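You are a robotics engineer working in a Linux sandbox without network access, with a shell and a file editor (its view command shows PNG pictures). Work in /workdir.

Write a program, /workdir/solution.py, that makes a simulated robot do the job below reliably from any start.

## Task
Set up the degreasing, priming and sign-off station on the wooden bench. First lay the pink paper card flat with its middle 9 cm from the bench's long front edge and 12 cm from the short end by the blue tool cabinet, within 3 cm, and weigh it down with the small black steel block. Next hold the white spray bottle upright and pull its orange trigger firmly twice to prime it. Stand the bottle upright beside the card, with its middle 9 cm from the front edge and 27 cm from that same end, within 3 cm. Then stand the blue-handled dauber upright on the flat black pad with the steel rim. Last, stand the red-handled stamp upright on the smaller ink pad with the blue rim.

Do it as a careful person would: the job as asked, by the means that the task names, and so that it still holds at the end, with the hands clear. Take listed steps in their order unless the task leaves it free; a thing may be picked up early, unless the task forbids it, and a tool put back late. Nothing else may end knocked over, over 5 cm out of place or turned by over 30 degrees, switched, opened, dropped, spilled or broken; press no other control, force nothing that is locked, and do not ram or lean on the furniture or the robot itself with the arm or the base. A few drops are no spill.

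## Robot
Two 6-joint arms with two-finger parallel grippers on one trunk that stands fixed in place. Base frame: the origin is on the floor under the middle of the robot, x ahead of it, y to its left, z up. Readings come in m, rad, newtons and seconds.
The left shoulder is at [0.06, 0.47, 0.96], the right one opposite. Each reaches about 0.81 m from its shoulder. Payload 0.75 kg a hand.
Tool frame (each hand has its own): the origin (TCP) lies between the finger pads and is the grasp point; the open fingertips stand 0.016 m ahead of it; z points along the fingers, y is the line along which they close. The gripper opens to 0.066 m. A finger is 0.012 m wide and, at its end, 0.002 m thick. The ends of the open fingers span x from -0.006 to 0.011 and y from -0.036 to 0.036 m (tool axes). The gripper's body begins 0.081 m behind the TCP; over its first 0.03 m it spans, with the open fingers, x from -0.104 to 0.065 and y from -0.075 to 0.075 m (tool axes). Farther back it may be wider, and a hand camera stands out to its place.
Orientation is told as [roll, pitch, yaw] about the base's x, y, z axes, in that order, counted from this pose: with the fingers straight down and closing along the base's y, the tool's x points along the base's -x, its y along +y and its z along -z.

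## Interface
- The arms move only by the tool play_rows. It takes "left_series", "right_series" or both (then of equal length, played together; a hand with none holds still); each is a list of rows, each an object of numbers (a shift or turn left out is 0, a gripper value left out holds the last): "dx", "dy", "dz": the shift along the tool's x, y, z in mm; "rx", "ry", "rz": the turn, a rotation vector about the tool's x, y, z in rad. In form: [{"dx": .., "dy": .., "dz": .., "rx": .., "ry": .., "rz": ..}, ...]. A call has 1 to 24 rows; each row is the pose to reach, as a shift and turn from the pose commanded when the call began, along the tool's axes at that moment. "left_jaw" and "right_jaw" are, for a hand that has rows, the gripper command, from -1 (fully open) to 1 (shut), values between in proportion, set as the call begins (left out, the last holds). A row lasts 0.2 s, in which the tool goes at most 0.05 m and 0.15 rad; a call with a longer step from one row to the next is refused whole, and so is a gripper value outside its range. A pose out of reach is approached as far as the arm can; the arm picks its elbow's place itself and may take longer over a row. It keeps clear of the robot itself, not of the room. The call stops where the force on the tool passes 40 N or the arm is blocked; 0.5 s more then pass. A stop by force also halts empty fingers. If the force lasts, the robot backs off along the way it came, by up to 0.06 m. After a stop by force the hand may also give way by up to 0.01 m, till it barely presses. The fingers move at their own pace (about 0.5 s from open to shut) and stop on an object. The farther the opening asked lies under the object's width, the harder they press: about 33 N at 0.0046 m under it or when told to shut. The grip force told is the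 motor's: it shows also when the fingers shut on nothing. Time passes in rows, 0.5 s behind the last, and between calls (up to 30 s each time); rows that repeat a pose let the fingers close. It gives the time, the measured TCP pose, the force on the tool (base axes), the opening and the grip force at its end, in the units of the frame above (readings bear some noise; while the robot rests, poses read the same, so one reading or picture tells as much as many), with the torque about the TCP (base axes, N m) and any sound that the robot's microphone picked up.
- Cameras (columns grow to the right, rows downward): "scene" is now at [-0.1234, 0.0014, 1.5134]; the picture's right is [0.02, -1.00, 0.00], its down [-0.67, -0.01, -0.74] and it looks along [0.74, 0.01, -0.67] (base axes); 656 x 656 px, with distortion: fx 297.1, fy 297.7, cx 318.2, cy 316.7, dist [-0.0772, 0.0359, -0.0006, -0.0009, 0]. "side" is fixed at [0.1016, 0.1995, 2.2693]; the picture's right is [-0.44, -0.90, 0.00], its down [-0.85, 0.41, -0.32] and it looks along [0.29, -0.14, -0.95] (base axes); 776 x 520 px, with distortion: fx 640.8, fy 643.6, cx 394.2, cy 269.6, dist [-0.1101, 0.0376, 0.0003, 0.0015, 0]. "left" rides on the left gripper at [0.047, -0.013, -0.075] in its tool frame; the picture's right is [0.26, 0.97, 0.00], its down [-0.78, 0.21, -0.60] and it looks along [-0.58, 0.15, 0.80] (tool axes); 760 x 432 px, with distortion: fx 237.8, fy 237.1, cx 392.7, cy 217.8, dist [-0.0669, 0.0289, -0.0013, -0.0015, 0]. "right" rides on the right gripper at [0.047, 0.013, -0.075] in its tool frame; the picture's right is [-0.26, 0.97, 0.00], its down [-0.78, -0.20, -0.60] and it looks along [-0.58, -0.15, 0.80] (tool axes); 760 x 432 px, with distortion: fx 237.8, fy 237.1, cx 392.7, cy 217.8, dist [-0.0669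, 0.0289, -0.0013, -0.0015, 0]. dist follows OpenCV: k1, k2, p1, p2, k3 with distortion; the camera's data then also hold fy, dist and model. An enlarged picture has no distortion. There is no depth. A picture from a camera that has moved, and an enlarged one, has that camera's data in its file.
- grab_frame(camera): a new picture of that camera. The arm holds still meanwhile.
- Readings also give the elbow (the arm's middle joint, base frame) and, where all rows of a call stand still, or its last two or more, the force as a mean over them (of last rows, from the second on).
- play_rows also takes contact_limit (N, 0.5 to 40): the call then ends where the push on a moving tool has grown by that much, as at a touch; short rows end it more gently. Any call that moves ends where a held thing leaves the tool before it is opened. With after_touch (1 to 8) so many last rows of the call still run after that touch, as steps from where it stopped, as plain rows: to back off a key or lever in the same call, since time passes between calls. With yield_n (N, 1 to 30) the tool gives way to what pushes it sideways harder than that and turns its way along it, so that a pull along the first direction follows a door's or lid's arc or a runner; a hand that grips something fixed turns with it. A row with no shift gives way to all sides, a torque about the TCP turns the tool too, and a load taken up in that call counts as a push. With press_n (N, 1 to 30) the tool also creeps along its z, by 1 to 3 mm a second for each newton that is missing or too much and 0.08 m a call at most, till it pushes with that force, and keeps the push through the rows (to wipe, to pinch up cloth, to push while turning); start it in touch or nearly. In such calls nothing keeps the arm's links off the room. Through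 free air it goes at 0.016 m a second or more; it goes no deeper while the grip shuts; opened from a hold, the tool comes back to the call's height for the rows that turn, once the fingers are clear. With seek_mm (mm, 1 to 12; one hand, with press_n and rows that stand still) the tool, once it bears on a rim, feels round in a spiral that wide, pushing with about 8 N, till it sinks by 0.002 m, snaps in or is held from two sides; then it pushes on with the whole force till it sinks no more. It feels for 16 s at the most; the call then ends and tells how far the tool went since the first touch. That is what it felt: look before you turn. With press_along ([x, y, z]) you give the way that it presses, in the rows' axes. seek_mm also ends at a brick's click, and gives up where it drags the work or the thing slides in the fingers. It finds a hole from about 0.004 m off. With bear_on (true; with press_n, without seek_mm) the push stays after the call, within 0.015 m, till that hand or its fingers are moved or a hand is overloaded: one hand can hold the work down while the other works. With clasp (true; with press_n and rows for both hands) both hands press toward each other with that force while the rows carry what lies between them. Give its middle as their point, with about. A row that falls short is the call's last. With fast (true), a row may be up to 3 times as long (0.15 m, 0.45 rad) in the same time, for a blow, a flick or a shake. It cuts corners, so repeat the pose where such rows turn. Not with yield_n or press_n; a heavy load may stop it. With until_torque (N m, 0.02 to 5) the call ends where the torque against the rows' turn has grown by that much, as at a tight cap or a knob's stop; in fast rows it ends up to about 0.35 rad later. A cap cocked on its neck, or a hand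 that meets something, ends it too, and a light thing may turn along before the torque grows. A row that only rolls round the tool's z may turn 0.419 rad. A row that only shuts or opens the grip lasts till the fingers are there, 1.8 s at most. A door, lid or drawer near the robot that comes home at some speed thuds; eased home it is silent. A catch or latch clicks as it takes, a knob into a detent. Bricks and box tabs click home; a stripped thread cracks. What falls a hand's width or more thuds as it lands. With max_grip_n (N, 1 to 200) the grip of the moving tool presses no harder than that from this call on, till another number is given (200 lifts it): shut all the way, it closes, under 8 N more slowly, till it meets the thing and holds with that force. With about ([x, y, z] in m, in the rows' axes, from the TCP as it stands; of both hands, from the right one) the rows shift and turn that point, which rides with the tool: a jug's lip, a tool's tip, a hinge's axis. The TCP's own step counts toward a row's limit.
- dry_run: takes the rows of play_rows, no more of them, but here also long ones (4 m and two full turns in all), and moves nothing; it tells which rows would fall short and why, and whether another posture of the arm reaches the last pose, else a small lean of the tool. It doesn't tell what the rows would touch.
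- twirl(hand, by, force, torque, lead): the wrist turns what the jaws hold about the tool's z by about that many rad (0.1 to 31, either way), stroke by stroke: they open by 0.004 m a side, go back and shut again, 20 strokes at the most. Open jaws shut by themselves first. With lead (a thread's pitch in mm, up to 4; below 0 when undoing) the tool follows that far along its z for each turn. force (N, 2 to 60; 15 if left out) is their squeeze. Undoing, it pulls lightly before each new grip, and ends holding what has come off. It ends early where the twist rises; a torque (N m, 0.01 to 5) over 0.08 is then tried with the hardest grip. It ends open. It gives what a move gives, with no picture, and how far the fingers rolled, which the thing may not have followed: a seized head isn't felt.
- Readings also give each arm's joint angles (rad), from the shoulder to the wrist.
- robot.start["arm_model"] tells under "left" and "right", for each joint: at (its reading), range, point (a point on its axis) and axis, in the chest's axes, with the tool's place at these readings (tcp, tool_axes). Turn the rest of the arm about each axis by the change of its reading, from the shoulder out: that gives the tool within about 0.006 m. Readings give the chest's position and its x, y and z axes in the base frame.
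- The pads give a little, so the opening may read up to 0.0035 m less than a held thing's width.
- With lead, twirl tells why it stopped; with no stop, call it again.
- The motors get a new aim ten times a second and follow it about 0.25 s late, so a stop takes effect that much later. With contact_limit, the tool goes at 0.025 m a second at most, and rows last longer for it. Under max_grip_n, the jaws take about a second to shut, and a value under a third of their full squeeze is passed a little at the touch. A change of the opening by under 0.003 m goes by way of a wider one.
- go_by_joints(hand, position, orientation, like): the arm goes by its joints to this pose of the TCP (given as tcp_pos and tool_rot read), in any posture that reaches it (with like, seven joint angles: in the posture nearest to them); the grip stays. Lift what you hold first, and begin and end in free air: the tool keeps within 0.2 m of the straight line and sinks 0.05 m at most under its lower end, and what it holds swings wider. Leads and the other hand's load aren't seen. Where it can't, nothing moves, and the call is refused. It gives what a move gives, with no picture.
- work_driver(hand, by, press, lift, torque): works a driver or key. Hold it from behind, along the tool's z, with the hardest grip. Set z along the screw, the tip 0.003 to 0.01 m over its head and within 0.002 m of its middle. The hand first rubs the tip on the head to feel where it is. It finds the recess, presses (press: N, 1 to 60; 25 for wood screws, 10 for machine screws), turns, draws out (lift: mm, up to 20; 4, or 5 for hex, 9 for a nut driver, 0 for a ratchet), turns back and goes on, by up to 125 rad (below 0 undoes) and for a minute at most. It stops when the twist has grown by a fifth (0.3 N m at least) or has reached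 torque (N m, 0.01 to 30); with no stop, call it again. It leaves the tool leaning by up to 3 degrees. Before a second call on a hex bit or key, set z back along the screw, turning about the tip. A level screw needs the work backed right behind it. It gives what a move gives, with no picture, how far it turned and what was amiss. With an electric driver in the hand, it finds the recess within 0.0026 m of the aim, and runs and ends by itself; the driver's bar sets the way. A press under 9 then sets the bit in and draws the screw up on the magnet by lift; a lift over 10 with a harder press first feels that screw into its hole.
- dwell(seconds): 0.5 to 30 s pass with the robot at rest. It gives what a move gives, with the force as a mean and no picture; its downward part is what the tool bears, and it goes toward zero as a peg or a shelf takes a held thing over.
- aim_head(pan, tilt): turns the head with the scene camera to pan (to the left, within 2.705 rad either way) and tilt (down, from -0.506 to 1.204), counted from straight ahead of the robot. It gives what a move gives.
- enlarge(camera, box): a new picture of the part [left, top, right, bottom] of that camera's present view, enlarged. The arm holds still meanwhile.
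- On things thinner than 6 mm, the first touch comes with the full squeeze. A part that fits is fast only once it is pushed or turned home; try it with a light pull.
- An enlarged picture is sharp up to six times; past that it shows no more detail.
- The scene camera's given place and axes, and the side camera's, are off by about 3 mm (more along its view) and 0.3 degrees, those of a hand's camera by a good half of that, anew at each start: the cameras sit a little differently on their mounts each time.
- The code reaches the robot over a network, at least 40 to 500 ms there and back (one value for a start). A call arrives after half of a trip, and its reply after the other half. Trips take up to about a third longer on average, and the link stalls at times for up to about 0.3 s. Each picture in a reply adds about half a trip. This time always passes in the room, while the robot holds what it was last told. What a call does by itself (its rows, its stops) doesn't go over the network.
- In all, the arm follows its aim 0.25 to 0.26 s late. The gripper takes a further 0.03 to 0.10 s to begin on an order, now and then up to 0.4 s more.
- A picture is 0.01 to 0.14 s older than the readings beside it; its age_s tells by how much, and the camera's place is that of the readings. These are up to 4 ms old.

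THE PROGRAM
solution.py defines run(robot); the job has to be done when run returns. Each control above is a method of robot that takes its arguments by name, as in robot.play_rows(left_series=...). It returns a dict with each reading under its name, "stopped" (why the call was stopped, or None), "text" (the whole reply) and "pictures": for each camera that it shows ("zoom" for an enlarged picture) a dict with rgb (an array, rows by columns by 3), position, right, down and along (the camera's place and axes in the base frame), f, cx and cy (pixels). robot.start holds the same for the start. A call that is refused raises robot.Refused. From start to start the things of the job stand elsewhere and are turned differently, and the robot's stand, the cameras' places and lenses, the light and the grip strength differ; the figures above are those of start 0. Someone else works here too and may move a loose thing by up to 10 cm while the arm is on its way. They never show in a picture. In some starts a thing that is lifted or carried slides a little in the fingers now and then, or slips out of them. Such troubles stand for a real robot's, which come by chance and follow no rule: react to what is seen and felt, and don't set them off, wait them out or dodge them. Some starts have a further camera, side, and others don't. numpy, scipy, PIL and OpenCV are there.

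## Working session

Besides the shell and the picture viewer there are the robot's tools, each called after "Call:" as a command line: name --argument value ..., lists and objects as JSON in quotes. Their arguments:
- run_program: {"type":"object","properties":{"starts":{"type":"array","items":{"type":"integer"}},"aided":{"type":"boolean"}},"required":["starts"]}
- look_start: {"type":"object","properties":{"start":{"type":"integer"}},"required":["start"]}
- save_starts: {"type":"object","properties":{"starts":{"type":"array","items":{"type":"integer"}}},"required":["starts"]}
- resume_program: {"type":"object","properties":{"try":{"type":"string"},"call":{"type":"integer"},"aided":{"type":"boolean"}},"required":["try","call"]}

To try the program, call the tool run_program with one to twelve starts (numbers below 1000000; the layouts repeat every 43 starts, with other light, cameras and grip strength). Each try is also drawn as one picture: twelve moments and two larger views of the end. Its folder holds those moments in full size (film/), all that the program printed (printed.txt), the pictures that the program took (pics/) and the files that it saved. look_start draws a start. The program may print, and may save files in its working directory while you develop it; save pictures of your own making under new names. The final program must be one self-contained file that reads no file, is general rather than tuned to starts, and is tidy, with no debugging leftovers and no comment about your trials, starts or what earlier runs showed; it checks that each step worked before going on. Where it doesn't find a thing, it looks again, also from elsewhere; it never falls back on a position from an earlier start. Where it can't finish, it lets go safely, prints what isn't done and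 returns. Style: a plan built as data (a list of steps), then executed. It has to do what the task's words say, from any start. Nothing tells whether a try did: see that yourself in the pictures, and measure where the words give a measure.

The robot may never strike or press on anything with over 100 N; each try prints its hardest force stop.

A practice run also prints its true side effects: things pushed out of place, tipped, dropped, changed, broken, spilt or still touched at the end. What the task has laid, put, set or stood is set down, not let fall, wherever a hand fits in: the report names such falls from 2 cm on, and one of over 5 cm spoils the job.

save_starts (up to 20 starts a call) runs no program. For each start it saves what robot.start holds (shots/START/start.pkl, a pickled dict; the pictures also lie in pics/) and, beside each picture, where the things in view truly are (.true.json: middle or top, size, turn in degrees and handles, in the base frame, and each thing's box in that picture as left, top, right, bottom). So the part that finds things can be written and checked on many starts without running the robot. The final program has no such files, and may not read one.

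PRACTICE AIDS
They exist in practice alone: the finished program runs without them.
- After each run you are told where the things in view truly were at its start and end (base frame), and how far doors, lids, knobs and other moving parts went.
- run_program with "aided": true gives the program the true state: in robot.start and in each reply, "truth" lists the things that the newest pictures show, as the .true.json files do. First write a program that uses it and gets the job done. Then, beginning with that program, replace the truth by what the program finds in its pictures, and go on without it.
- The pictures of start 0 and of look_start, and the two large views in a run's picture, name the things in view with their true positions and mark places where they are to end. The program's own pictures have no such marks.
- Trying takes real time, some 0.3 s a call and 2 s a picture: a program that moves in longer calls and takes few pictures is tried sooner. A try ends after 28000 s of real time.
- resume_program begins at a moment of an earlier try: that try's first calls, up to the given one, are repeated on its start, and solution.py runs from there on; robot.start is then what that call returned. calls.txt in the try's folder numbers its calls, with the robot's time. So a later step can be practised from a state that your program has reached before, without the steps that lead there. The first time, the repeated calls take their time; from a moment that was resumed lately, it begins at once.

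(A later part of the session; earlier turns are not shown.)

```bash
cd /workdir; cat dev/p6_handle.py
```

```text
# ---------------------------------------------------------------- planning a move

STAND_OFF = Pose(np.array([0.0, 0.0, -0.06]))
DRAW_BACK = Pose(np.array([0.0, 0.0, -0.045]))
SLIDE_ALLOWANCE = 0.012
DRAG_PRESS = 6.0
UNDERFOOT = ("bench", "card")
ALL_ROUND = tuple(range(0, 360, 10))
DETOURS = 0, 0.015, -0.015, 0.03, -0.03, 0.06, -0.06, 0.1, -0.1


@dataclass
class Hold:
    """How a thing is held, and how high over the bench it is carried.

    The fingers meet it at `height` over one of the `spots` of its foot, with the TCP `depth` short of that point.
    They come from one of the `headings` and `tilts`, in degrees. `weight` is given for a thing that bends the arm.
    `lanes` are distances from the bench's front edge at which the thing may be carried along that edge.
    """
    height: float
    depth: float
    width: float
    tilts: tuple
    headings: tuple
    lifts: tuple = (0.026, 0.045, 0.017)
    cameras_on_top: tuple = (False, True)
    spots: tuple = ((0.0, 0.0),)
    weight: float = 0.0
    lanes: tuple = ()

    def grips(self):
        """A stack of poses of the tool in the thing's frame."""
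        turns = [tool_turn(np.radians(heading), np.radians(tilt), on_top)
                 for heading, tilt, on_top in itertools.product(self.headings, self.tilts, self.cameras_on_top)]
        return stack([Pose(np.array([*spot, self.height]) - axes @ self.contact, axes)
                      for axes in turns for spot in self.spots])

    @property
    def contact(self):
        return np.array([FINGERTIP[0], 0.0, self.depth])

    @property
    def opening(self):
        return min(self.width + 0.028, OPEN)

    @property
    def release(self):
        return min(self.width + 0.018, OPEN)


HOLDS = {
    "block": Hold(0.015, 0.006, 0.03, (0, 15, 30, 45), (0, 180)),
    "ink pad": Hold(0.008, 0.011, 0.06, (0, 15, 30, 38), (0, 180), (0.026, 0.045, 0.017, 0.052),
                    spots=((0, 0), (-0.02, 0), (0.02, 0))),
    "stamp": Hold(0.066, 0.002, 0.026, (15, 30, 38, 45, 52, 60, 66, 75), ALL_ROUND),
    "dauber": Hold(0.062, 0.002, 0.022, (15, 30, 45, 60), ALL_ROUND),
    "bottle": Hold(0.194, 0.005, 0.027, (80, 90), (-30, -20, -10, 0, 10, 20, 30, 172, 180, 188), (0.024, 0.045),
                   (True,), weight=6.0),
}
# The same holds, for taking a thing round the others where there is no way between them.
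ROUNDABOUT = {name: replace(hold, lanes=(0.02, 0.0, -0.02)) for name, hold in HOLDS.items()}
# How a flat thing is dragged under the fingertips.
DRAGS = {
    "card": Hold(0.001, 0.016, 0.004, (30,), ALL_ROUND, (0.0,), (False,), ((0, 0), (0, -0.016), (0, 0.016))),
    "ink pad": Hold(0.013, 0.016, 0.004, (30, 43), ALL_ROUND, (0.0,), spots=((0, 0), (-0.02, 0), (0.02, 0))),
}


@dataclass
class Move:
    """Which arm takes a thing in which grip, where it is to be left, and its poses on the way to above there."""
    arm: Arm
    hold: Hold
    grip: Pose
    goal: Pose
    way: Pose = None


def comfort(room, arm, tools, gap, back=STAND_OFF, near=(), moved=None, weight=0.0):
    """How well the arm can work at each of a stack of tool poses, about 1 at best; minus infinity where it cannot."""
    keys = np.c_[tools.p, tools.R[:, 0], tools.R[:, 2]].round(4) + 0.0
    _, distinct, copies = np.unique(keys, axis=0, return_index=True, return_inverse=True)
    tools = tools[distinct]
    at, before = arm.joints_for(tools), arm.joints_for(tools * back)
    looking_down = -tools.R[:, 2] @ arm.mount.R[:, 2]
    leeway = np.minimum(arm.leeway(at), arm.leeway(before))
    able = (leeway > 0.03) & (np.abs(at - before).max(1) < 1.0) & (looking_down > 0.2)
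    clear = np.zeros(len(at))
    if able.any():
        clear[able] = np.minimum(room.clearance(arm, at[able], gap, (*near, *UNDERFOOT), moved),
                                 room.clearance(arm, before[able], gap, near, moved))
    strain = ramp(at[:, 2], 1.2, 0.7) * (0.1 + 0.2 * weight)
    score = 0.5 * ramp(clear, 0, 0.03) + 0.25 * ramp(leeway, 0, 0.3) + 0.25 * ramp(looking_down, 0.2, 0.85) - strain
    return np.where(clear > 0.003, score, -np.inf)[copies.ravel()]


def keeps_clear(clearances, margin):
    """Whether a way with these clearances keeps its margin, as far as its two ends allow."""
    widening = 0.001 * np.arange(len(clearances)) - 0.002
    needed = np.minimum(clearances[0] + widening, (clearances[-1] + widening)[::-1])
    return (clearances > np.minimum(needed, margin)).all()


def elbow_room(room, thing, pose):
    """How far the thing at this pose is from the others that stand as high, and from the furnishings."""
    others = [other.foot() for other in room.known(thing)
              if other.name not in UNDERFOOT and other.pose.p[2] + other.height > pose.p[2] + 0.003]
    others += [block for name, block in room.fixed if name in ("oven", "jug", "cup")]
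    return min(thing.foot(pose).spacing(other) for other in others)


def headroom(room, thing, pose):
    """How far the thing keeps from the furnishings while it is lowered to this pose."""
    skin = pose.apply(np.vstack([thing.skin, thing.skin + UP * 0.026]))
    return min(block.distance(skin).min() for name, block in room.fixed if name not in UNDERFOOT)


def free_ways(room, thing, goal, lift, lanes=()):
    """Stacks of poses that take the thing at this height over the bench to above the goal, touching nothing.

    A thing that lies on its side is turned upright on the way.
    """
    level = max(max(room.support(thing, thing.pose.p), goal.p[2]) + min(lift, 0.026), room.bench.p[2] + lift)
    first, last = (upright([*pose.p[:2], level], pose.yaw) for pose in (thing.pose, goal))
    first = Pose(first.p, thing.pose.R) if thing.pose.on_side else first
    blocks = [block for name, block in room.obstacles(thing) if name not in UNDERFOOT]
    half_way, to_bench = first.nudged(first.twist_to(last) / 2), room.bench.inverse()
    aside = unit(np.cross(UP, last.p - first.p + [1e-6, 0, 0]))
    routes = [[half_way.shifted(aside * detour)] for detour in DETOURS
              if not detour or to_bench.apply(half_way.p + aside * detour)[:2].min() > 0.035]
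    routes += [[Pose(room.bench.apply([lane, *to_bench.apply(end.p)[1:]]), half_way.R) for end in (first, last)]
               for lane in lanes]
    ways = []
    for stops in routes:
        legs = (between(a, b, 0.008)[1:] for a, b in zip([first, *stops], [*stops, last]))
        poses = stack([first, *itertools.chain(*legs)])
        poses = poses.shifted(-UP * (poses.R[:, 2] @ thing.skin.T).min(1)[:, None])
        skin = (poses[:, None] * Pose(thing.skin - UP * np.clip(lift - 0.014, 0.0, SLIDE_ALLOWANCE))).p
        close = [block for block in blocks if block.distance(poses.p).min() < thing.radius + thing.height + 0.02]
        clearances = np.min([block.distance(skin).min(1) for block in close] + [np.ones(len(skin))], axis=0)
        if keeps_clear(clearances, 0.006 if lift == 0 else 0.012):
            ways.append(poses)
    return ways


def path_along(room, thing, move, way):
    """The joints with which the move's arm takes the thing along this way; None if it cannot."""
    arm, hold = move.arm, move.hold
    tools = way * move.grip
    if hold.weight:
        wanted, tools = tools[-1], arm.outward(tools, arm.joints_for(thing.pose * move.grip)[0, 1])
        if length(tools[-1].p - wanted.p) > 0.006:
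            return None
    path = arm.trace(tools, 0.0)
    if path is None:
        return None
    clearances = room.clearance(arm, path, hold.width, UNDERFOOT, thing)
    return path if clearances.min() > 0 and keeps_clear(clearances, 0.012) else None


def rated_moves(room, thing, arm, hold, grips, goals):
    """(score, number of the goal, Move) for all grips and goals at which this arm can take and leave the thing."""
    places = stack([goal for goal, _ in goals])
    if thing.pose.on_side and arm.held is not thing:
        grips = grips[(thing.pose * grips).R[:, 2, 2] < -0.5]
        grips = grips[np.abs((thing.pose * grips).R[:, 2, 1]) < 0.1]
    taking = (np.ones(1) if arm.held is thing else
              comfort(room, arm, thing.pose * grips, hold.opening, near=[thing.name], weight=hold.weight))
    grips, taking = grips[np.isfinite(taking)], taking[np.isfinite(taking)]
    if not len(taking):
        return []
    off_centre = length((grips * Pose(hold.contact)).p[:, :2])
    taking = taking - 3 * off_centre + room.random.normal(size=len(taking)) * min(0.08 * room.setbacks.total(), 0.2)
    goal_index, grip_index = np.indices((len(goals), len(taking))).reshape(2, -1)
    tools = places[goal_index] * grips[grip_index]
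    leaving = comfort(room, arm, tools, hold.release, DRAW_BACK, moved=thing, weight=hold.weight)
    swing = np.abs(arm.joints_for(tools) - arm.joints_for(thing.pose * grips)[grip_index]).max(1)
    scores = (np.minimum(leaving, taking[grip_index]) + (leaving + taking[grip_index]) / 2 - 0.06 * swing
              + np.array([liking for _, liking in goals])[goal_index])
    return [(scores[n], goal_index[n], Move(arm, hold, grips[grip_index[n]], places[goal_index[n]]))
            for n in np.flatnonzero(np.isfinite(scores) & (swing < 2.6))]


def choose_move(room, thing, goals, holds=HOLDS, arms=None, grips=None):
    """The best way to take the thing to one of the goals, which are (pose, liking) pairs."""
    hold, holder = holds[thing.name], room.holder(thing)
    arms, grips = ([holder], holder.grip[None]) if holder else (arms or room.arms.values(), grips or hold.grips())
    goals = [(goal, liking + 80 * min(space - 0.015, 0.0)) for goal, liking in goals
             if elbow_room(room, thing, goal) > 0.004 and (space := headroom(room, thing, goal)) > 0.005]
    choices = sorted((choice for arm in arms if goals for choice in rated_moves(room, thing, arm, hold, grips, goals)),
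                     key=lambda choice: -choice[0])
    ranks = np.unique(np.geomspace(1, len(choices), 70).round().astype(int)) if choices else []
    for lift in hold.lifts:
        ways = {}
        for _, number, move in (choices[rank - 1] for rank in ranks):
            if number not in ways:
                ways[number] = free_ways(room, thing, move.goal, lift, hold.lanes)
            move.way = next((way for way in ways[number] if path_along(room, thing, move, way) is not None), None)
            if move.way:
                return move
    raise NoWay(f"no way was found to move the {thing.name}")


def goals_about(place, yaws, shifts=(), cost=12.0):
    """Goals at this place and at these distances round it, liked the less the farther off they are."""
    offsets = [np.zeros(3)] + [turn(UP * angle)[:, 0] * shift for shift in shifts for angle in np.arange(8) * np.pi / 4]
    return [(upright(place + offset, yaw), -cost * length(offset)) for offset in offsets for yaw in yaws]


# ---------------------------------------------------------------- picking up and setting down

def reach_for(room, thing, move, clear_by=0.0):
    """Brings the open hand to its grip in stages, and looks before each."""
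    arm, gap, planned = move.arm, move.hold.opening, thing.pose
    room.park(room.other(arm))
    far = arm.joints_for(stack([thing.pose * move.grip * Pose(STAND_OFF.p * share) for share in (2.0, 1.5, 1.0)]))
    usable = (arm.leeway(far) > 0) & (np.abs(far - far[-1]).max(1) < 1.0)
    if abs(arm.gap - gap) > 0.004:
        arm.set_gap(gap)
    view = room.look_from(arm, far[np.argmax(np.minimum(room.clearance(arm, far, gap), 0.04) * usable)])
    for share, within, blocked_at in (0.9, 0.007, 0.03), (0.35, 0.0025, 0.02), (clear_by, 0.002, 0.008):
        if thing.tall and share > 0.3:
            room.track_down(thing)
        seen, view = room.watch(arm, thing, view), None
        change = planned.twist_to(thing.pose)
        if length(change[:3]) > 0.015 or length(change[3:]) > 0.35:
            raise Moved(f"the {thing.name} is not where it was")
        if not seen and not thing.tall and share > 0.3:
            raise Trouble(f"the {arm.side} hand does not see the {thing.name}")
        arm.settle(thing.pose * move.grip * Pose(STAND_OFF.p * share), within * np.array([1, 1, 1.6]), blocked_at)


def note_home(thing):
    """Notes where a thing that is about to be moved belongs."""
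    unmoved = length(thing.pose.p - thing.first_seen.p) < NOTABLE_SHIFT
    thing.home = thing.home or (thing.pose if unmoved else thing.first_seen)


def pick_up(room, thing, move):
    """Grips the thing and lifts it to the height of its way."""
    arm, hold = move.arm, move.hold
    reach_for(room, thing, move)
    note_home(thing)
    arm.set_gap(0.0)
    if abs(arm.gap - hold.width) > 0.008:
        arm.set_gap(hold.opening)
        raise Trouble(f"the grip on the {thing.name} failed")
    in_hand = arm.pose.inverse() * thing.pose
    arm.grip = in_hand.shifted([0, -in_hand.apply(UP * hold.height)[1], 0]).inverse()
    arm.held, arm.held_gap, arm.slid = thing, arm.gap, 0.0
    lifted = between(arm.pose, arm.pose.shifted(UP * (move.way.p[0, 2] - thing.pose.p[2])))
    if hold.weight:
        arm.follow(arm.joints_for(arm.outward(lifted, arm.joints[1])), 0.04, sag=arm.sag + arm.bearing(hold.weight))
    else:
        arm.move(lifted[-1])


def carry(room, thing, move):
    """Takes the thing along its way, after picking it up if need be. A light one is looked at every so often."""
    arm = move.arm
    if arm.held is not thing:
        pick_up(room, thing, move)
    if move.hold.weight:
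        return arm.follow(arm.joints_for(arm.outward(move.way * arm.grip, arm.joints[1])), 0.1)
    count = len(move.way.p)
    for stretch in np.array_split(np.arange(count), count // 10 + 1):
        room.watch(arm)
        poses = move.way[stretch].shifted(UP * arm.slid)
        path = arm.trace(poses * arm.grip, leeway=-0.08)
        if path is None or room.clearance(arm, path, arm.gap, UNDERFOOT).min() < -0.005:
            raise Trouble(f"the {arm.side} arm cannot take the {thing.name} any farther")
        shortfall = poses.p[0, 2] - thing.pose.p[2]
        if shortfall > 0.006:
            arm.move(arm.pose.shifted(UP * shortfall))
        arm.follow(path, 0.1)
    room.watch(arm)


def set_down(room, arm, goal=None):
    """Lowers the held thing until it stands, at the goal or else right below, then lets go and draws back."""
    thing, hold = arm.held, HOLDS[arm.held.name]
    if goal is None:
        goal = upright([*thing.pose.p[:2], room.support(thing, thing.pose.p)], thing.pose.yaw)
    else:
        arm.settle(goal.shifted(UP * (0.014 + arm.slid)) * arm.grip, np.array([0.0025, 0.0025, 0.01]))
    sag = arm.sag - arm.bearing(hold.weight)
    for aim in np.arange(arm.slid - 0.005, -0.018, -0.006):
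        arm.move(goal.shifted(UP * aim) * arm.grip, 0.025, sag=sag)
        height = thing.pose.p[2] - goal.p[2]
        if height - aim > (0.002 if height < 0.004 else 0.012):
            break
    if height - aim > 0.01:
        arm.move(arm.pose, sag=sag)
    thing.pose, arm.held = upright([*thing.pose.p[:2], goal.p[2]], thing.pose.yaw), None
    arm.set_gap(hold.release)
    arm.move(arm.pose * DRAW_BACK, sag=sag)
    if thing.tall:
        room.track_down(thing)
    elif not room.watch(arm, thing):
        room.park(arm)
        room.take_stock()


def shift(room, thing, move):
    carry(room, thing, move)
    set_down(room, move.arm, None if move.hold.weight else move.goal)


def drag(room, thing, move):
    """Slides a flat thing over the bench under two fingertips, and looks and corrects until it is at the goal."""
    reach_for(room, thing, move, clear_by=0.2)
    note_home(thing)
    arm, unloaded = move.arm, move.arm.sag
    arm.move(thing.pose * move.grip, 0.02, sag=unloaded - arm.bearing(DRAG_PRESS))
    try:
        for _ in range(4):
            move.grip = thing.pose.inverse() * arm.pose
            on_top = (np.abs(move.grip.apply(FINGERTIP)) < thing.foot().half - 0.004)[:2].all()
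            if length(thing.pose.p - move.goal.p) < 0.004 or not on_top:
                break
            ways = free_ways(room, thing, upright(move.goal.p, thing.pose.yaw), 0.0)
            path = next((path for way in ways if (path := path_along(room, thing, move, way)) is not None), None)
            if path is None:
                break
            arm.follow(path, 0.05)
            thing.pose = upright([*(arm.pose * move.grip.inverse()).p[:2], thing.pose.p[2]], thing.pose.yaw)
            if not room.watch(arm, thing):
                break
    finally:
        arm.move(arm.pose.shifted(UP * 0.004), sag=unloaded)
        arm.move(arm.pose.shifted(UP * 0.045))
    if not room.watch(arm, thing):
        raise Trouble(f"the {thing.name} is not to be seen")


def way_aside(room, thing, kept_free=(), holds=HOLDS, toward=None):
    """The move to a near and roomy spot where the thing can be gripped again, clear of the card and of these boxes.

    A standing thing stays on its side of the bottle's place if it can, so that the bottle will not cut it off.
    With `toward`, the spot is as near to that place as can be, and within reach of the arm that is nearest to there.
    """
    def side_of_bottle(place):
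        return room.bench.inverse().apply(place)[1] > BOTTLE_PLACE[1]

    def can_grip(arm, goal):
        spare_reach = unit(goal.p - arm.shoulder) * [1, 1, 0] * (0.0 if holds is HOLDS else 0.015)
        return comfort(room, arm, goal.shifted(spare_reach) * grips, gap, moved=thing).max() > 0

    spots = level_grid(room.bench, np.arange(0.04, 0.29, 0.02), np.arange(0.04, 0.8, 0.02)).reshape(-1, 3)
    kept_free = [*kept_free, *(other.foot() for other in room.known(thing) if other.name == "card")]
    near, takers = (thing.pose.p, room.arms.values()) if toward is None else (toward, [room.nearest_arm(toward)])
    angles, goals = (0.0, -0.5, 0.5) if holds is HOLDS else (0.0,), []
    if thing.pose.on_side:
        angles = np.arange(-4, 4) * np.pi / 4
    for place, angle in itertools.product(spots[length(spots - thing.pose.p) < 0.3], angles):
        goal = upright(place, thing.pose.yaw + angle)
        spacing = min([elbow_room(room, thing, goal), *map(thing.foot(goal).spacing, kept_free)])
        if spacing > 0.015 and room.bench.inverse().apply(goal.apply(thing.points))[:, :2].min() > 0.012:
            stretch = max(length(place - room.nearest_arm(place).shoulder), 0.55)
            cut_off = not thing.flat and toward is None and side_of_bottle(place) != side_of_bottle(near)
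            effort = length(place - near) + stretch + 0.03 * abs(angle) + 0.25 * cut_off
            goals.append((goal, 15 * min(spacing, 0.04) - 3 * effort))
    grips, gap = HOLDS[thing.name].grips(), HOLDS[thing.name].opening
    in_reach = ((goal, liking) for goal, liking in sorted(goals, key=lambda goal: -goal[1])
                if any(can_grip(arm, goal) for arm in takers))
    while batch := list(itertools.islice(in_reach, 40)):
        with suppress(NoWay):
            return choose_move(room, thing, batch, holds)
    raise NoWay(f"no spot was found to set the {thing.name} aside")


def set_aside(room, thing, kept_free):
    """Lifts the thing out of these boxes. A flat one is first dragged to where it can be gripped, if need be."""
    def choose():
        return way_aside(room, thing, [*kept_free, *kept_for_later(room)])

    try:
        move = choose()
    except NoWay:
        if thing.name not in DRAGS:
            raise
        drag(room, thing, way_aside(room, thing, holds=DRAGS))
        move = choose()
    shift(room, thing, move)


def make_way(room, thing, choose, *spared):
    """The move that `choose()` finds for the thing, after as few others as it takes have been set aside."""
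    movable = [other for other in room.loose(thing, *spared, *room.finished)
               if other.name in ("stamp", "dauber", "block", "ink pad") and length(other.pose.p - thing.pose.p) < 0.4]
    counts = range(1 if room.holder(thing) else 4)
    for blockers in (some for count in counts for some in itertools.combinations(movable, count)):
        poses = [blocker.pose for blocker in blockers]
        try:
            for blocker in blockers:
                blocker.pose = None
            move = choose()
        except NoWay:
            continue
        finally:
            for blocker, pose in zip(blockers, poses):
                blocker.pose = pose
        for blocker in blockers:
            set_aside(room, blocker, [*map(thing.foot, move.way[::3]), thing.foot(move.goal)])
        return choose() if blockers else move
    raise NoWay(f"no way was found to move the {thing.name}")


def kept_for_later(room):
    """Boxes round the bottle's way to its place and round the ink pad's own place."""
    bottle, pad = room.things["bottle"], room.things["ink pad"]
    goal = upright(room.bench.apply([*BOTTLE_PLACE, 0]), bottle.pose.yaw)
    return [bottle.foot(pose) for pose in between(bottle.pose, goal, 0.04)] + [pad.foot(pad.home)]
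```

```bash
cd /workdir; cat dev/p7_steps.py
```

```text
# ---------------------------------------------------------------- the steps

CARD_PLACE = (0.09, 0.12)
BOTTLE_PLACE = (0.09, 0.27)
TRIGGER = np.array([0.044, 0.0, 0.208])
PULL_DEPTH = 0.043
# How far a push on the trigger swings the held bottle's foot toward its nozzle.
SWING = 0.008
SLID_DOWN = "the bottle has slid down in the fingers"


def is_at(room, thing, place, within=0.027):
    return not room.holder(thing) and length(room.bench.inverse().apply(thing.pose.p)[:2] - place) < within


def slide_to(room, card, place):
    """Slides the card to the place, as clear of the ink pad's own place as can be."""
    pad, middle = room.things["ink pad"], room.bench.apply([*place, 0])
    pad_place = pad.foot(pad.home)

    def choose():
        goals = [(goal, liking + 25 * min(card.foot(goal).spacing(pad_place), 0.0))
                 for goal, liking in goals_about(middle, [card.pose.yaw], (0.009, 0.017))]
        return choose_move(room, card, goals, DRAGS)

    for thing in room.loose(card):
        if not thing.flat and not thing.tall and card.foot().spacing(thing.foot()) < -0.01:
            shift(room, thing, way_aside(room, thing, [card.foot(upright(middle, card.pose.yaw))]))
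    drag(room, card, make_way(room, card, choose))


def is_home(room, thing):
    if thing.home is None:
        return True
    distance, angle = length((thing.pose.p - thing.home.p)[:2]), thing.least_turn(thing.pose, thing.home)
    return not room.holder(thing) and distance < 0.046 and abs(angle) < 0.47


def put_back(room, thing):
    """Puts a thing that was set aside back near where it stood, as clear of the card as can be.

    If it cannot be gripped where it lies, it is first dragged to where it can.
    """
    card, bottle = room.things["card"], room.things["bottle"]
    bottle_place = bottle.foot(upright(room.bench.apply([*BOTTLE_PLACE, 0]), bottle.pose.yaw))
    yaws = thing.pose.yaw + thing.least_turn(thing.pose, thing.home) + np.array([-0.36, -0.18, 0, 0.18, 0.36])
    goals = goals_about(thing.home.p, yaws, (0.02, 0.03, 0.04), 5.0)
    goals = [(goal, liking + 40 * min(thing.foot(goal).spacing(card.foot()), 0.004)
              + 10 * min(thing.foot(goal).spacing(bottle_place), 0.0)) for goal, liking in goals]
    try:
        shift(room, thing, make_way(room, thing, lambda: choose_move(room, thing, goals)))
    except NoWay:
        if any(arm.held for arm in room.arms.values()):
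            raise
        drag(room, thing, way_aside(room, thing, holds=DRAGS))
    if is_home(room, thing):
        thing.home = None


def stands_on(room, thing, base):
    x, y, z = base.pose.inverse().apply(thing.pose.p)
    half_x, half_y, _ = base.foot().half
    stands = not room.holder(thing) and not thing.pose.on_side
    return stands and abs(x) < half_x - 0.022 and abs(y) < half_y - 0.016 and z > base.height - 0.003


def stand_on(room, thing, base):
    """Stands the thing near the middle of the base: lengthwise on a pad, and clear of the ink pad on the card.

    If no arm can take it all the way, it is set down in between and gripped anew.
    """
    def choose(holds=HOLDS):
        middle, yaws = base.pose.apply(UP * base.height), base.pose.yaw + np.radians(ALL_ROUND)
        if base.name == "card":
            pad = room.things["ink pad"]
            goals = [(goal, liking + 30 * min(thing.foot(goal).spacing(pad.foot(pad.home)), 0.02))
                     for goal, liking in goals_about(middle, yaws[::3], (0.008, 0.016))]
        else:
            goals = [(goal, liking - 0.4 * np.sin(goal.yaw - base.pose.yaw) ** 2)
                     for goal, liking in goals_about(middle, yaws, (0.009,), 40.0)]
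        return choose_move(room, thing, goals, holds)

    def choose_any_way():
        with suppress(NoWay):
            return make_way(room, thing, choose, base)
        return choose(ROUNDABOUT)

    try:
        move = choose_any_way()
    except NoWay:
        shift(room, thing, way_aside(room, thing, toward=base.pose.p))
        clear_hands(room)
        move = choose_any_way()
    shift(room, thing, move)


def bottle_goals(room, bottle, place, short_by=0.0):
    """Goals at the place and, liked far less, on the way there, from where the other hand can go on."""
    place = room.bench.apply([*place, 0]) - short_by * bottle.pose.R[:, 0] * [1, 1, 0]
    yaws = bottle.pose.yaw + np.radians(np.arange(-50, 51, 10))
    goals = goals_about(place, yaws, (0.014,))
    for share in np.linspace(0.2, 1.0, 5):
        stop = place + share * (bottle.pose.p - place) * [1, 1, 0]
        goals += [(goal, -0.9 - 3 * length(stop - place)) for goal, _ in goals_about(stop, yaws)]
    return goals


def trigger_touch(bottle_pose):
    """The pose of a shut hand whose fingertips touch the trigger from the front."""
    return bottle_pose * Pose(TRIGGER, tool_turn(np.pi, np.radians(85), True)) * Pose(-FINGERTIP)


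def sight_trigger(room, view, bottle):
    """Puts the held bottle's place right, sideways, in height and in turn, by its orange parts seen from the front."""
    orange = Thing("spray head", [part for part in bottle.parts if part[0] == "orange"], bottle.boxes, bottle.mark)
    silhouette = Silhouette(view, orange, bottle.pose, room.bench)
    sideways = bottle.pose.R[:, 1]
    twists = np.array([[*sideways, 0, 0, 0], [*UP, 0, 0, 0], [*(-20 * TRIGGER[0] * sideways), *(20 * UP)]]) * 0.001
    pose = silhouette.climb(bottle.pose, twists, (6, 3, 1, 0.5), 0.025)[1]
    if silhouette.sighting(pose).fit < GOOD_FIT:
        raise Trouble("the trigger is not to be seen")
    holder = room.holder(bottle)
    bottle.pose, holder.grip = pose, pose.inverse() * holder.pose


def blocks_trigger(grip):
    """Whether this grip on the bottle is so slanting and so high up that a fingertip stands behind the trigger."""
    return grip.R[0, 2] < 0.95 and grip.apply(HOLDS["bottle"].contact)[2] > HOLDS["bottle"].height + 0.005


def is_primed(room, bottle, pulls, place):
    return room.pulls >= pulls


def prime(room, bottle, pulls, place):
    """One hand holds the bottle up by its neck, over its place; the other presses the trigger home."""
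    def choose():
        grips, goals = HOLDS["bottle"].grips(), bottle_goals(room, bottle, place, SWING)
        from_behind = grips[grips.R[:, 0, 2] > 0]
        touches = trigger_touch(stack([goal for goal, _ in goals]).shifted(UP * 0.02))
        holder = room.holder(bottle) or min(room.arms.values(), key=lambda arm: arm.shoulder @ bottle.pose.R[:, 0])
        eases = comfort(room, room.other(holder), touches, OPEN, moved=bottle)
        goals = [(goal, liking + ease) for (goal, liking), ease in zip(goals, eases) if np.isfinite(ease)]
        return choose_move(room, bottle, goals, arms=[holder], grips=from_behind)

    move = make_way(room, bottle, choose)
    carry(room, bottle, move)
    hand = room.other(move.arm)

    def short_of_trigger(distance):
        return trigger_touch(bottle.pose) * Pose(-UP * distance)

    hand.set_gap(OPEN)
    room.look_from(hand, hand.joints_for(short_of_trigger(0.075))[0])
    hand.settle(short_of_trigger(0.04), 0.006)
    sight_trigger(room, room.look(hand), bottle)
    if blocks_trigger(move.arm.grip) and not room.setbacks[SLID_DOWN]:
        raise Trouble(SLID_DOWN)
    hand.set_gap(0.004)
    depth = PULL_DEPTH
    for _ in range(pulls + 3):
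        if room.pulls >= pulls:
            break
        for distance in 0.025, 0.012:
            hand.settle(short_of_trigger(distance), 0.003)
            sight_trigger(room, hand.picture(), bottle)
        clicks, sag, ready = room.link.clicks, hand.sag, short_of_trigger(0.025)
        hand.play(hand.line_to(short_of_trigger(-depth).shifted(UP * -0.003)), 0.08)
        hand.move(ready, sag=sag)
        room.pulls += room.link.clicks > clicks
        depth += 0.005 * (room.link.clicks == clicks)
        move.arm.track_load()
    hand.move(short_of_trigger(0.06))
    room.park(hand)


def stand_at(room, bottle, place):
    """Stands the bottle at the place. If the hand that holds it cannot reach that far, it is gripped anew.

    Its way is then planned once more, for the grip that the hand has truly got.
    """
    def choose():
        return choose_move(room, bottle, bottle_goals(room, bottle, place))

    if room.holder(bottle):
        set_down(room, room.holder(bottle))
    if not is_at(room, bottle, place, within=0.02):
        move = make_way(room, bottle, choose)
        pick_up(room, bottle, move)
        with suppress(NoWay):
            move = choose()
        shift(room, bottle, move)


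@dataclass
class Step:
    """`do` and `check` are called with the room, the things that `names` lists, and `details`.

    The later steps do not build on a step that is a `tidying`, so they go on if it has to be given up.
    """
    words: str
    do: callable
    check: callable
    names: tuple
    details: tuple = ()
    tidying: bool = False


PLAN = [
    Step("lay the card at its place", slide_to, is_at, ("card",), (CARD_PLACE,)),
    Step("weigh the card down with the block", stand_on, stands_on, ("block", "card")),
    Step("put the ink pad back, if it was in the way", put_back, is_home, ("ink pad",), tidying=True),
    Step("hold the bottle upright and pull its trigger twice", prime, is_primed, ("bottle",), (2, BOTTLE_PLACE)),
    Step("stand the bottle beside the card", stand_at, is_at, ("bottle",), (BOTTLE_PLACE,)),
    Step("stand the dauber on the primer pad", stand_on, stands_on, ("dauber", "primer pad")),
    Step("stand the stamp on the ink pad", stand_on, stands_on, ("stamp", "ink pad")),
]


# ---------------------------------------------------------------- carrying out the plan

ROUNDS = 40
SAME_SETBACKS = 4


def clear_hands(room):
    """Sets down whatever is held, and draws both arms back."""
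    for arm in sorted(room.arms.values(), key=lambda arm: bool(arm.held)):
        thing = arm.held
        if thing:
            on_bench = upright([*thing.pose.p[:2], room.bench.p[2]], thing.pose.yaw)
            try:
                aside = None if elbow_room(room, thing, on_bench) > 0.002 else way_aside(room, thing)
            except NoWay:
                aside = None
            if aside:
                shift(room, thing, aside)
            else:
                set_down(room, arm)
        cramped = room.clearance(arm, arm.joints, arm.gap)[0] < 0.012 or (room.missing() and not arm.at_rest)
        if cramped and arm.trace(arm.pose * STAND_OFF) is not None:
            arm.move(arm.pose * STAND_OFF)
        room.park(arm)


def is_done(room, step):
    things = [room.things[name] for name in step.names]
    return all(thing.pose for thing in things) and step.check(room, *things, *step.details)


def next_step(room):
    """The first step whose check fails. The things of the steps before it are then left alone."""
    done = list(itertools.takewhile(lambda step: step in room.given_up or is_done(room, step), PLAN))
    room.finished = [room.things[step.names[0]] for step in done]
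    return PLAN[len(done)] if len(done) < len(PLAN) else None


def carry_out_plan(room):
    """Works on the first step that is not done, round by round, until a last look at everything finds none.

    After a setback, the hands are cleared and everything is looked at anew.
    """
    in_doubt = False
    for _ in range(ROUNDS):
        step = None
        try:
            if in_doubt or not next_step(room):
                clear_hands(room)
                room.take_stock()
                in_doubt = False
            if room.missing():
                raise Trouble(f"the {room.missing()[0].name} was not found")
            step = next_step(room)
            if not step:
                return
            things = [room.things[name] for name in step.names]
            if any(arm.held not in (None, things[0]) for arm in room.arms.values()):
                clear_hands(room)
            step.do(room, *things, *step.details)
        except Moved as news:
            print(f"Planning anew: {news}.")
        except Trouble as trouble:
            print(f"Setback: {trouble}.")
            room.setbacks[str(trouble)] += 1
            in_doubt = True
            if room.setbacks[str(trouble)] >= SAME_SETBACKS:
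                if not (step and step.tidying):
                    break
                room.given_up.append(step)
    raise Trouble("there were too many setbacks")


def run(robot):
    room = Room(robot)
    try:
        room.survey()
        carry_out_plan(room)
    except Exception as trouble:
        print(f"Stopping: {trouble}.")
        for _ in range(3):
            try:
                clear_hands(room)
                break
            except Trouble as further:
                print(f"While clearing the hands: {further}.")
    undone = [step.words for step in PLAN if not is_done(room, step)]
    print("Not done: " + "; ".join(undone) + "." if undone else "All steps are done.")
```

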